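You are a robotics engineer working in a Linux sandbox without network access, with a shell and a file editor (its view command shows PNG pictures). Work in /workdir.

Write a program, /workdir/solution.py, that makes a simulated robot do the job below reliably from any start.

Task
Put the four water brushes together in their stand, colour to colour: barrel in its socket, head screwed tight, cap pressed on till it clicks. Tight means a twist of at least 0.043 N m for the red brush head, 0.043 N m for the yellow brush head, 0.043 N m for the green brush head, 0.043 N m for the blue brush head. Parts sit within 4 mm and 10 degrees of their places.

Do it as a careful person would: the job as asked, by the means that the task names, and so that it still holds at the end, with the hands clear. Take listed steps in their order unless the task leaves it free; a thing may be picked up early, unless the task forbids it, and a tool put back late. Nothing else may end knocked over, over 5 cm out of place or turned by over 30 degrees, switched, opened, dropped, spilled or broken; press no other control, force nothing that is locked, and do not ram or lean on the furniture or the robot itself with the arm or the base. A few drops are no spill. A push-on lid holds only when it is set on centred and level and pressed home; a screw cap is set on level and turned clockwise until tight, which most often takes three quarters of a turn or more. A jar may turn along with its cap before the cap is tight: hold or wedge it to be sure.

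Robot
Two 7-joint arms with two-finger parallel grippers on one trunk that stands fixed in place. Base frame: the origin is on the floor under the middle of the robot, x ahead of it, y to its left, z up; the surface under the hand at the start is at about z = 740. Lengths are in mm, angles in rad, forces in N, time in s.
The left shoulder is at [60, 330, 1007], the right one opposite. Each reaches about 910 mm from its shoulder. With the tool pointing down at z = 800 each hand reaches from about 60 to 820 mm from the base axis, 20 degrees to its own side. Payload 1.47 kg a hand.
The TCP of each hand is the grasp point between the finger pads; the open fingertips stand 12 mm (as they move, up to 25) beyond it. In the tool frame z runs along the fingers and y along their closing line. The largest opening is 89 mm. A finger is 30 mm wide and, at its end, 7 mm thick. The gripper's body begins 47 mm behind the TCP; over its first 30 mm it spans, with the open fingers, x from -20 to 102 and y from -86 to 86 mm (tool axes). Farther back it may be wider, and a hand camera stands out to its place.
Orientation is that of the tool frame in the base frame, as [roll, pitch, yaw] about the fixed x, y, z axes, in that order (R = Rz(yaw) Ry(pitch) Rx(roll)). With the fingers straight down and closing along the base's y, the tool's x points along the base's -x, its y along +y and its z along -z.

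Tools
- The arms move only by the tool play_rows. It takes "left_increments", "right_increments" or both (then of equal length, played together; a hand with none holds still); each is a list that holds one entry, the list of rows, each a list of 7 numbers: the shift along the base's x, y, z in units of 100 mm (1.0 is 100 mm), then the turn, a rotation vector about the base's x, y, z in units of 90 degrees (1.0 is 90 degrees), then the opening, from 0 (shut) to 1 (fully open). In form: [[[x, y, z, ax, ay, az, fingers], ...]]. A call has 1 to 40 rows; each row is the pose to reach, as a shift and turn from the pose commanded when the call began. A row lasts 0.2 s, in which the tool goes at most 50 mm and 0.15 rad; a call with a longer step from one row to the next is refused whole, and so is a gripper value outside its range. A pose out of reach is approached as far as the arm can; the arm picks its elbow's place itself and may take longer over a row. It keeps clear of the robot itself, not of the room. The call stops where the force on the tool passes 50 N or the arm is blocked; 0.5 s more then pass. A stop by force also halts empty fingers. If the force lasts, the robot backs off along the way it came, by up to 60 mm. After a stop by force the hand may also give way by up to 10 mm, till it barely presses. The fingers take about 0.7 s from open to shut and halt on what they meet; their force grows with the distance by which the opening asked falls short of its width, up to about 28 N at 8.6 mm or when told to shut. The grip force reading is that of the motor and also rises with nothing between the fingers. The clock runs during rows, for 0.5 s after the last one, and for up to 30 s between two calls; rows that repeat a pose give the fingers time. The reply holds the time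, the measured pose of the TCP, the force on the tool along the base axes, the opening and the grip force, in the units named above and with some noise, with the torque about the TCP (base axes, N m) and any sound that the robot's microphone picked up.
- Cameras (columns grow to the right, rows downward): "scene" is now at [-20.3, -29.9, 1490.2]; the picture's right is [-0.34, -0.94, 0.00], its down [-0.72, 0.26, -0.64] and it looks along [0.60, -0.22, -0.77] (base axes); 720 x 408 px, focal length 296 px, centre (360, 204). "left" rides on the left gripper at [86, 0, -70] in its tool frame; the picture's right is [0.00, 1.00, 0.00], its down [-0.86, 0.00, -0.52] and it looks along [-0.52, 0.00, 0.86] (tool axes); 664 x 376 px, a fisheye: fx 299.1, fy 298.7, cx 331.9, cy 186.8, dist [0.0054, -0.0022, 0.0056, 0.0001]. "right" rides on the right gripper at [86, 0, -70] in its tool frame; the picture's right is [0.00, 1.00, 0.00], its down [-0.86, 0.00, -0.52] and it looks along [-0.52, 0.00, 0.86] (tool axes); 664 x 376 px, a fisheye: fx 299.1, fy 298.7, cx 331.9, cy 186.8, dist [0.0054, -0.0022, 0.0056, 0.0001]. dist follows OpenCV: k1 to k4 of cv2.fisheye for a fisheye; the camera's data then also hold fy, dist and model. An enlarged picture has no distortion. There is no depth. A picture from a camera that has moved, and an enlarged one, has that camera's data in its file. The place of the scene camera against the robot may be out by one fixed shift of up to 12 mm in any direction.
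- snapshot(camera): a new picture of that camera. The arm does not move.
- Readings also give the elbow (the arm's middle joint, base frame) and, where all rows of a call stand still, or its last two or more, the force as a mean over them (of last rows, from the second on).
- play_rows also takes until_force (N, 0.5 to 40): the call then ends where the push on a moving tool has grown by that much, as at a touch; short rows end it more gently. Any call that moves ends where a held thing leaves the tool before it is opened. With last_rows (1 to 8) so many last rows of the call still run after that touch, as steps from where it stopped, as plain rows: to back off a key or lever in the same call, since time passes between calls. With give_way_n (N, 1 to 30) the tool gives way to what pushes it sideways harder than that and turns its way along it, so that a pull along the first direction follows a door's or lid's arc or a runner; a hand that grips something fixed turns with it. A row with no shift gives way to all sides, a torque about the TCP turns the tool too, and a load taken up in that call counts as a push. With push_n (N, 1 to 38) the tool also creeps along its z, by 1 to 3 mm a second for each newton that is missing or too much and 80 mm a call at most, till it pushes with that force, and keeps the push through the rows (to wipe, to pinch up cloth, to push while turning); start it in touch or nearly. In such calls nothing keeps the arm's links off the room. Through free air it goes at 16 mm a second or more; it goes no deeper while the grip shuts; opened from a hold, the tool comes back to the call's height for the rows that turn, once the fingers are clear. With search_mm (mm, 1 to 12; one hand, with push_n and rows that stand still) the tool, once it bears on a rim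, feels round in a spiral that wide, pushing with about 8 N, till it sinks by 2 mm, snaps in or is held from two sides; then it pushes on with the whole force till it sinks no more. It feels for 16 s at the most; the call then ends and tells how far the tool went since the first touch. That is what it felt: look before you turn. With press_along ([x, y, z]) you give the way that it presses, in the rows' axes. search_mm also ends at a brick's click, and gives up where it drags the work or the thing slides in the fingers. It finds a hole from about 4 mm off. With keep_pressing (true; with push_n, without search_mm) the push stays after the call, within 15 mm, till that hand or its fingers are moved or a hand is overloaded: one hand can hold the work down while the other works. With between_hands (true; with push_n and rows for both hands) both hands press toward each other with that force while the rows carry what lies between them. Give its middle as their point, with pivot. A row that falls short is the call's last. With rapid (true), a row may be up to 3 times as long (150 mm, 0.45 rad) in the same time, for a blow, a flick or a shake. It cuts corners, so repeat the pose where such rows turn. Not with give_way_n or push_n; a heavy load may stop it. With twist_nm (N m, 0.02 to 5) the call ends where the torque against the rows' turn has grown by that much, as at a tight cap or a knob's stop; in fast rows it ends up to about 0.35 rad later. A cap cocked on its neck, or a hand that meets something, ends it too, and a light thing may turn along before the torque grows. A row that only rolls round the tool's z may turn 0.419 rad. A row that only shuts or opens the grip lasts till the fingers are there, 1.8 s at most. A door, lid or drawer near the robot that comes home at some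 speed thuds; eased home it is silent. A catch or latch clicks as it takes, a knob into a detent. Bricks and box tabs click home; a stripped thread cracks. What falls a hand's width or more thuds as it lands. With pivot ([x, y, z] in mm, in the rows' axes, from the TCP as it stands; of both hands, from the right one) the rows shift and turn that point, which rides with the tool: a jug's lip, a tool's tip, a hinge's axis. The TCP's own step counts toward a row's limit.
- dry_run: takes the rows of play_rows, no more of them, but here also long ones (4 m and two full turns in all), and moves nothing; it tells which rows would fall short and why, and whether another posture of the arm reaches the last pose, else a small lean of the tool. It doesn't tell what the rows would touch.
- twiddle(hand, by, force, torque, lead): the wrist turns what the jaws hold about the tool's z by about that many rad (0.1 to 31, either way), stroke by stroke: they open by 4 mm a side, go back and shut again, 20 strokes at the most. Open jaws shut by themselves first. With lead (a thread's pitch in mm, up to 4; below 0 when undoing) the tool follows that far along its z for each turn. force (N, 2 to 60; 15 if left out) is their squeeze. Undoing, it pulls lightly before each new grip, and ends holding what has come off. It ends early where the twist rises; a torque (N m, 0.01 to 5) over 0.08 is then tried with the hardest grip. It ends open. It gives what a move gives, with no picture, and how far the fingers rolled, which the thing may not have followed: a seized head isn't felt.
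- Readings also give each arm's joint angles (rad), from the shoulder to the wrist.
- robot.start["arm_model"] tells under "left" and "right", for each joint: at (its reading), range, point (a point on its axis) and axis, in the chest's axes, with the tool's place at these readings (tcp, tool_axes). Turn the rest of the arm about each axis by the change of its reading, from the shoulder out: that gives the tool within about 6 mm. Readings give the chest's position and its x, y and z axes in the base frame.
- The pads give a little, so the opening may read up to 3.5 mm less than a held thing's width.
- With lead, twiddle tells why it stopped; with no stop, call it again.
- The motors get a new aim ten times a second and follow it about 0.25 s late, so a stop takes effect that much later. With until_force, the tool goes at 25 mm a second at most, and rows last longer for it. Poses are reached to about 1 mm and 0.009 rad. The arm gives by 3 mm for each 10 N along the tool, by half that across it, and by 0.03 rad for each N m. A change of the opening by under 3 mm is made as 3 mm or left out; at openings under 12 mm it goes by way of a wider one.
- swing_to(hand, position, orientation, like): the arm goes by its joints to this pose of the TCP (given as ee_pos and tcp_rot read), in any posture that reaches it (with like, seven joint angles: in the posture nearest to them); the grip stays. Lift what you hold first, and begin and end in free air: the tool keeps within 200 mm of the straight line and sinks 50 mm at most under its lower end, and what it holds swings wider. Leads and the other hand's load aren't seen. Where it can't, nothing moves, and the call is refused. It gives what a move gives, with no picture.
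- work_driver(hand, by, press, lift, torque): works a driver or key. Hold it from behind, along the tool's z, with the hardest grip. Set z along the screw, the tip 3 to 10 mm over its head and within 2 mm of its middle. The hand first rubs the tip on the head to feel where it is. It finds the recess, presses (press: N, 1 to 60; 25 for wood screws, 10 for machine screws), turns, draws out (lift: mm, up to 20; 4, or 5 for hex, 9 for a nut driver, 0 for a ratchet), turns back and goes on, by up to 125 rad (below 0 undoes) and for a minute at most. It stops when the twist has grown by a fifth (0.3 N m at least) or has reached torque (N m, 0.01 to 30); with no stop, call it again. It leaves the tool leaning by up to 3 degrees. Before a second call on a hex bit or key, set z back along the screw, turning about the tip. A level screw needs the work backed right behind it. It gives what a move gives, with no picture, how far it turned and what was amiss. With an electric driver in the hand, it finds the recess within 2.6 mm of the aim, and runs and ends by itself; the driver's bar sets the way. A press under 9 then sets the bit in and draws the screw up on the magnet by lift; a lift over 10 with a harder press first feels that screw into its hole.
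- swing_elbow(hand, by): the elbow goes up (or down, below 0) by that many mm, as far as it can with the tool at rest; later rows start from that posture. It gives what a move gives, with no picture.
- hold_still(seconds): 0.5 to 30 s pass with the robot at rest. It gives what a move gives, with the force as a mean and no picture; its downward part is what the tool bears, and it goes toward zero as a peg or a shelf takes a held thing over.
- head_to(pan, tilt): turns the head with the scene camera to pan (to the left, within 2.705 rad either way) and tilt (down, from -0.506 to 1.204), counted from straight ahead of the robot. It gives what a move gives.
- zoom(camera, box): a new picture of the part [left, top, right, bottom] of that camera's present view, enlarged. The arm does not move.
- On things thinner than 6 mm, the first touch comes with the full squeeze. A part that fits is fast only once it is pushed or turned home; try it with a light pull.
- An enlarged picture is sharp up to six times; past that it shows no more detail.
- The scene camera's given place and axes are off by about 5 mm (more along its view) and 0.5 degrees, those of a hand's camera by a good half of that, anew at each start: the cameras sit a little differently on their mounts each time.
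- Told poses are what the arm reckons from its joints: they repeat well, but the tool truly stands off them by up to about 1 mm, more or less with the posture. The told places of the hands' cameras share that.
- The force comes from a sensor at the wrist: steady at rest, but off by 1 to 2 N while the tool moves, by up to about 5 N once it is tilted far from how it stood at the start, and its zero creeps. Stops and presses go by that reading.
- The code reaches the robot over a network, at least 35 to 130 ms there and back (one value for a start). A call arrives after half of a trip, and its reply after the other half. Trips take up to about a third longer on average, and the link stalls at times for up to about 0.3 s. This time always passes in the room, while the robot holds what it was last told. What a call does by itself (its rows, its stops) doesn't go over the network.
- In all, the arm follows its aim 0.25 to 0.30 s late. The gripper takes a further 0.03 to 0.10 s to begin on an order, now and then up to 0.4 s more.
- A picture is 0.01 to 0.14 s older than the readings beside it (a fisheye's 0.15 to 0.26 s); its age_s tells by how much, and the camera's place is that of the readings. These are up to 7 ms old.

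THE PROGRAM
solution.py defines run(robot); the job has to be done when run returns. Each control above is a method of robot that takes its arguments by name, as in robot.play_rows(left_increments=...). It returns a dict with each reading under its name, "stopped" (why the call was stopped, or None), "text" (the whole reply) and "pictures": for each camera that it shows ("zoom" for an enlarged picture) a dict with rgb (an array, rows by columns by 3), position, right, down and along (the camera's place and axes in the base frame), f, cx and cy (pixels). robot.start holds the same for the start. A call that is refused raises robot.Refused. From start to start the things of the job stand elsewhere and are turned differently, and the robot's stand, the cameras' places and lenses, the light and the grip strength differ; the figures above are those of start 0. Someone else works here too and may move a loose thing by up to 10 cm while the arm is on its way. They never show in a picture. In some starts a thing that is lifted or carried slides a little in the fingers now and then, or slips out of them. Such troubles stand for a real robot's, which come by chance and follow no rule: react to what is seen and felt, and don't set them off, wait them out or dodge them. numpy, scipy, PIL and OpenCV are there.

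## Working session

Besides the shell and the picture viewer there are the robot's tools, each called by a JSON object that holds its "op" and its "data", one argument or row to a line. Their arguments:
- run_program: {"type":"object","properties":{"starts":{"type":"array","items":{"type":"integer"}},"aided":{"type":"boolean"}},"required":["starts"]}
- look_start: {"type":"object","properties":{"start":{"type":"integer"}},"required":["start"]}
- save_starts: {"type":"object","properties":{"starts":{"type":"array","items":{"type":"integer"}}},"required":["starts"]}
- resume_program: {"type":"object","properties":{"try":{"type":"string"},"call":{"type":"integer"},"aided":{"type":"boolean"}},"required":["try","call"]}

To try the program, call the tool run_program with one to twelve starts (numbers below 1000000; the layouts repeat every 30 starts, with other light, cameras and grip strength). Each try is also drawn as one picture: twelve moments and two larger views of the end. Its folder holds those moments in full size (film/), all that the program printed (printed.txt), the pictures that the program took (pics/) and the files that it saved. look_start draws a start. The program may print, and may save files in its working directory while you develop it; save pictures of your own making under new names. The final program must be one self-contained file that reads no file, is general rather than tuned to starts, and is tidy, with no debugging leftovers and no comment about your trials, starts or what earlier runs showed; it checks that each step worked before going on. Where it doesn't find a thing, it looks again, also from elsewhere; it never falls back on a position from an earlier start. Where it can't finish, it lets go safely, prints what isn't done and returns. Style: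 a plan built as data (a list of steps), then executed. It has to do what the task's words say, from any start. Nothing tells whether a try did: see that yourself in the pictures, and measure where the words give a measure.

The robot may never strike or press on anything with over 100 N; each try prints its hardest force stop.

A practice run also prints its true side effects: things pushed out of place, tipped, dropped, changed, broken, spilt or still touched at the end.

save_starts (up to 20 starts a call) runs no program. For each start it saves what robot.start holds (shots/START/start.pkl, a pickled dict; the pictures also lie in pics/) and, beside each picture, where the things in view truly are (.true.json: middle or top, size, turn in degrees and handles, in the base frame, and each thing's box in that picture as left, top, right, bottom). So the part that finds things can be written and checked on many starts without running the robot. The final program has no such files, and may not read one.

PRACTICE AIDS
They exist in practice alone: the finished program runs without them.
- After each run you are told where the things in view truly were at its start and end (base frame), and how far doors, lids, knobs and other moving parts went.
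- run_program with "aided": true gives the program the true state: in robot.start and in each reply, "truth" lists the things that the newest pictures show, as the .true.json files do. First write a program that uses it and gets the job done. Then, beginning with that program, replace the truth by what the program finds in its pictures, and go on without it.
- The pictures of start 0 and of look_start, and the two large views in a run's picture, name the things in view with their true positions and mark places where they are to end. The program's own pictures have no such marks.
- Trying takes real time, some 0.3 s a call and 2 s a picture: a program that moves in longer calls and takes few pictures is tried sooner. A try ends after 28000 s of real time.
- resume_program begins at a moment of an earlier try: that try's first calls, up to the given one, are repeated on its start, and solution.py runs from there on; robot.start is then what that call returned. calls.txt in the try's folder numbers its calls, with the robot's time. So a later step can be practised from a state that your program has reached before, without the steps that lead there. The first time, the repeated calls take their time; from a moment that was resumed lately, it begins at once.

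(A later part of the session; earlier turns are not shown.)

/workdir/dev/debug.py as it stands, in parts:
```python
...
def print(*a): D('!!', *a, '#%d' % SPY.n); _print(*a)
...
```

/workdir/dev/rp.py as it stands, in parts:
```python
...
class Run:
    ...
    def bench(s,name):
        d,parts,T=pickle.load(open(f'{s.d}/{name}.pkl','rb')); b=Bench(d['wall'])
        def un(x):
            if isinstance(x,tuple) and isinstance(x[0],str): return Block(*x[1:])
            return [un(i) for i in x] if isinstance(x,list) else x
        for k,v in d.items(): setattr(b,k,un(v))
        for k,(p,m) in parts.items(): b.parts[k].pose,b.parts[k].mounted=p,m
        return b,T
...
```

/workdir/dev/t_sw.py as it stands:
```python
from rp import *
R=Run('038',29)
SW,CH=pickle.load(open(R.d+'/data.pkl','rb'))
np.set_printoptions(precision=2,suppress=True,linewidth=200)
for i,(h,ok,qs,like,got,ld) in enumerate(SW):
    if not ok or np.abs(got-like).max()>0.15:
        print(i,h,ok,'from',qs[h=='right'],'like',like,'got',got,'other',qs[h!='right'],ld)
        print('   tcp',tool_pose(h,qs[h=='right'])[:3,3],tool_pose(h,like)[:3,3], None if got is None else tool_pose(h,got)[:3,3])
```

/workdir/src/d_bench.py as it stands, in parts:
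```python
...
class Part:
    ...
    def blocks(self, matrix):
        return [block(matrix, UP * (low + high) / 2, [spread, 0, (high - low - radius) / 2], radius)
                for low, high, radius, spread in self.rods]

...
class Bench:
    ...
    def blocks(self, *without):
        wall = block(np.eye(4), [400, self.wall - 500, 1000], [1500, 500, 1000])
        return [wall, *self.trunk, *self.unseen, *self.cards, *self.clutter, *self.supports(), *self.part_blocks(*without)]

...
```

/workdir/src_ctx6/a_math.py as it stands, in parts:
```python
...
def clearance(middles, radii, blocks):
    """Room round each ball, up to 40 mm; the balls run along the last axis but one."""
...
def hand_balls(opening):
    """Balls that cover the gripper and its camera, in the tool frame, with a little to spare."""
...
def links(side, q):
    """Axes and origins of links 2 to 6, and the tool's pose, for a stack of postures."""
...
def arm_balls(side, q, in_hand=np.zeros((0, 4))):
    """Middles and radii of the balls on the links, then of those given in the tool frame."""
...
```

```bash
cd /workdir; cat >> dev/t_sw.py <<'E'
b,T=R.bench('b0552')
print('wall',b.wall)
for i in range(110,120):
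    h,ok,qs,like,got,ld=SW[i]; print(i,h,ok,qs[h=='right'],like,got)
h,ok,qs,like,got,ld=SW[114]
for q in (qs[1],like,got):
    ax,org,tool=links(h,q[None]); print('elbow',org[1],'wrist',org[3])
    m,r=arm_balls(h,q[None],hand_balls(63)); print(clearance(m,r,b.blocks())[0][:25].round()); print(m[0][:16].round())
print({k:(v['centre'],v.get('size')) for k,v in T.items() if 'brush' not in k})
E
cd dev; python3 t_sw.py | tail -n +7; ls ../runs/038_start29/film; ls ../runs/038_start29/*.png
```

```text
114 right 1 from [-0.26 -0.85  0.26  2.3   0.01  1.5  -0.01] like [-0.19 -1.39  0.43  2.31  0.08  1.8  -0.21] got [ 0.26 -1.09  0.34  2.31 -0.15  1.76  0.22] other [-0.24 -0.85  0.24  2.3  -0.    1.5   0.  ] False
   tcp [ 329.78 -329.87 1124.06] [ 188.36 -250.83 1157.32] [ 219.2  -253.07 1151.29]
wall -490.0
110 left 1 [-0.87 -0.05  0.05  2.25  0.87  0.97 -2.  ] [-1.25  0.3   0.07  2.22  1.26  0.74 -2.23] [-1.23  0.3   0.04  2.23  1.27  0.74 -2.24]
111 left 1 [-1.12  0.27  0.09  2.26  1.41  0.69 -2.25] [-0.77  0.41  0.39  1.73  0.08  1.14 -1.49] [-0.77  0.41  0.39  1.73  0.07  1.14 -1.49]
112 left 1 [-0.77  0.41  0.39  1.73  0.07  1.14 -1.49] [-0.62  0.47  0.52  1.5  -0.51  1.33 -1.16] [-0.62  0.47  0.52  1.5  -0.5   1.33 -1.17]
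113 left 1 [-0.33  0.39 -0.15  1.58  0.07  1.18 -0.06] [-0.25 -0.85  0.25  2.3   0.    1.5   0.  ] [-0.24 -0.85  0.24  2.3  -0.    1.5   0.  ]
114 right 1 [-0.26 -0.85  0.26  2.3   0.01  1.5  -0.01] [-0.19 -1.39  0.43  2.31  0.08  1.8  -0.21] [ 0.26 -1.09  0.34  2.31 -0.15  1.76  0.22]
115 right 1 [ 0.26 -1.09  0.34  2.31 -0.15  1.76  0.22] [-0.25 -0.85  0.25  2.3   0.    1.5   0.  ] [-0.26 -0.85  0.26  2.3   0.01  1.5  -0.01]
116 left 1 [-0.24 -0.85  0.24  2.3  -0.    1.5   0.  ] [-0.38 -0.51 -0.22  2.63  0.35  0.58 -0.85] [-0.38 -0.51 -0.22  2.63  0.35  0.58 -0.85]
117 left 1 [-0.38 -0.51 -0.22  2.63  0.35  0.58 -0.85] [-0.33  0.26 -0.09  1.85  0.44  0.57 -0.72] [-0.33  0.26 -0.09  1.86  0.44  0.56 -0.72]
118 left 1 [-0.33  0.26 -0.09  1.86  0.44  0.56 -0.72] [-0.08  0.16 -0.11  1.95  0.59  0.69 -1.1 ] [-0.08  0.16 -0.11  1.96  0.59  0.69 -1.1 ]
119 left 1 [-0.08  0.16 -0.11  1.96  0.59  0.69 -1.1 ] [-0.19 -0.56 -0.15  2.64  0.48  0.74 -1.16] [-0.17 -0.56 -0.17  2.65  0.48  0.74 -1.16]
elbow [[-117.58 -268.95 1237.96]] wrist [[ 215.28 -276.74 1349.56]]
[29. 40. 40. 40. 40. 40. 40. 40. 40. 40. 40. 40. 40. 40. 40. 40. 40. 40. 40. 40. 40. 40. 40. 40. 40.]
[[  81. -253. 1007.]
 [  32. -245. 1050.]
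 [ -28. -281. 1093.]
 [ -78. -293. 1132.]
 [-112. -282. 1172.]
 [-123. -244. 1179.]
 [-118. -269. 1238.]
 [-122. -318. 1248.]
 [-126. -362. 1256.]
 [ -95. -361. 1300.]
 [ -58. -347. 1338.]
 [ -54. -303. 1330.]
 [ -69. -248. 1317.]
 [   9. -263. 1327.]
 [  59. -266. 1333.]
 [  95. -283. 1340.]]
elbow [[-210.51 -256.68 1107.27]] wrist [[  31.63 -172.03 1347.08]]
[29. 40. 40. 40. 40. 40. 40. 40. 40. 40. 40. 40. 40. 40. 40. 40. 40. 40. 40. 40. 40. 40. 40. 40. 40.]
[[  75. -251. 1007.]
 [  11. -244. 1019.]
 [ -61. -282. 1031.]
 [-124. -295. 1042.]
 [-173. -283. 1058.]
 [-189. -248. 1047.]
 [-211. -257. 1107.]
 [-215. -302. 1128.]
 [-219. -343. 1147.]
 [-213. -326. 1197.]
 [-199. -296. 1241.]
 [-195. -255. 1223.]
 [-206. -209. 1189.]
 [-141. -205. 1236.]
 [ -99. -197. 1263.]
 [ -69. -205. 1288.]]
elbow [[-173.34 -373.47 1186.63]] wrist [[  78.07 -201.76 1361.61]]
[ 29.  40.  40.  40.  40.  40.  40.  13. -24.   1.  29.  40.  40.  40.  40.  40.  40.  40.  40.  40.  40.  40.  40.  40.  40.]
[[  40. -253. 1007.]
 [ -15. -272. 1037.]
 [ -58. -335. 1067.]
 [-103. -373. 1095.]
 [-146. -382. 1126.]
 [-176. -356. 1125.]
 [-173. -373. 1187.]
 [-154. -417. 1201.]
 [-136. -456. 1215.]
 [-122. -439. 1263.]
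 [-108. -407. 1306.]
 [-125. -368. 1293.]
 [-163. -329. 1270.]
 [ -93. -300. 1298.]
 [ -52. -276. 1313.]
 [ -16. -271. 1331.]]
{'barrel board': ([470.0, -282.0, 748.0], [220.0, 130.0, 17.0]), 'stamp frame': ([605.0, 323.0, 774.0], [210.0, 44.0, 43.0]), 'thumb nut': ([730.0, 303.0, 756.0], [24.0, 24.0, 14.0]), 'peg board': ([710.0, -169.0, 749.0], [390.0, 70.0, 18.0]), 'birthday stamp leaflet': ([919.0, 423.0, 873.0], [420.0, 193.0, 265.0]), 'red letter peg': ([557.0, 603.0, 762.0], [16.0, 22.0, 33.0])}
00_0s.png
01_75s.png
02_113s.png
03_181s.png
04_285s.png
05_392s.png
06_612s.png
07_812s.png
08_1002s.png
09_1239s.png
10_1446s.png
11_1730s.png
../runs/038_start29/film.png
```

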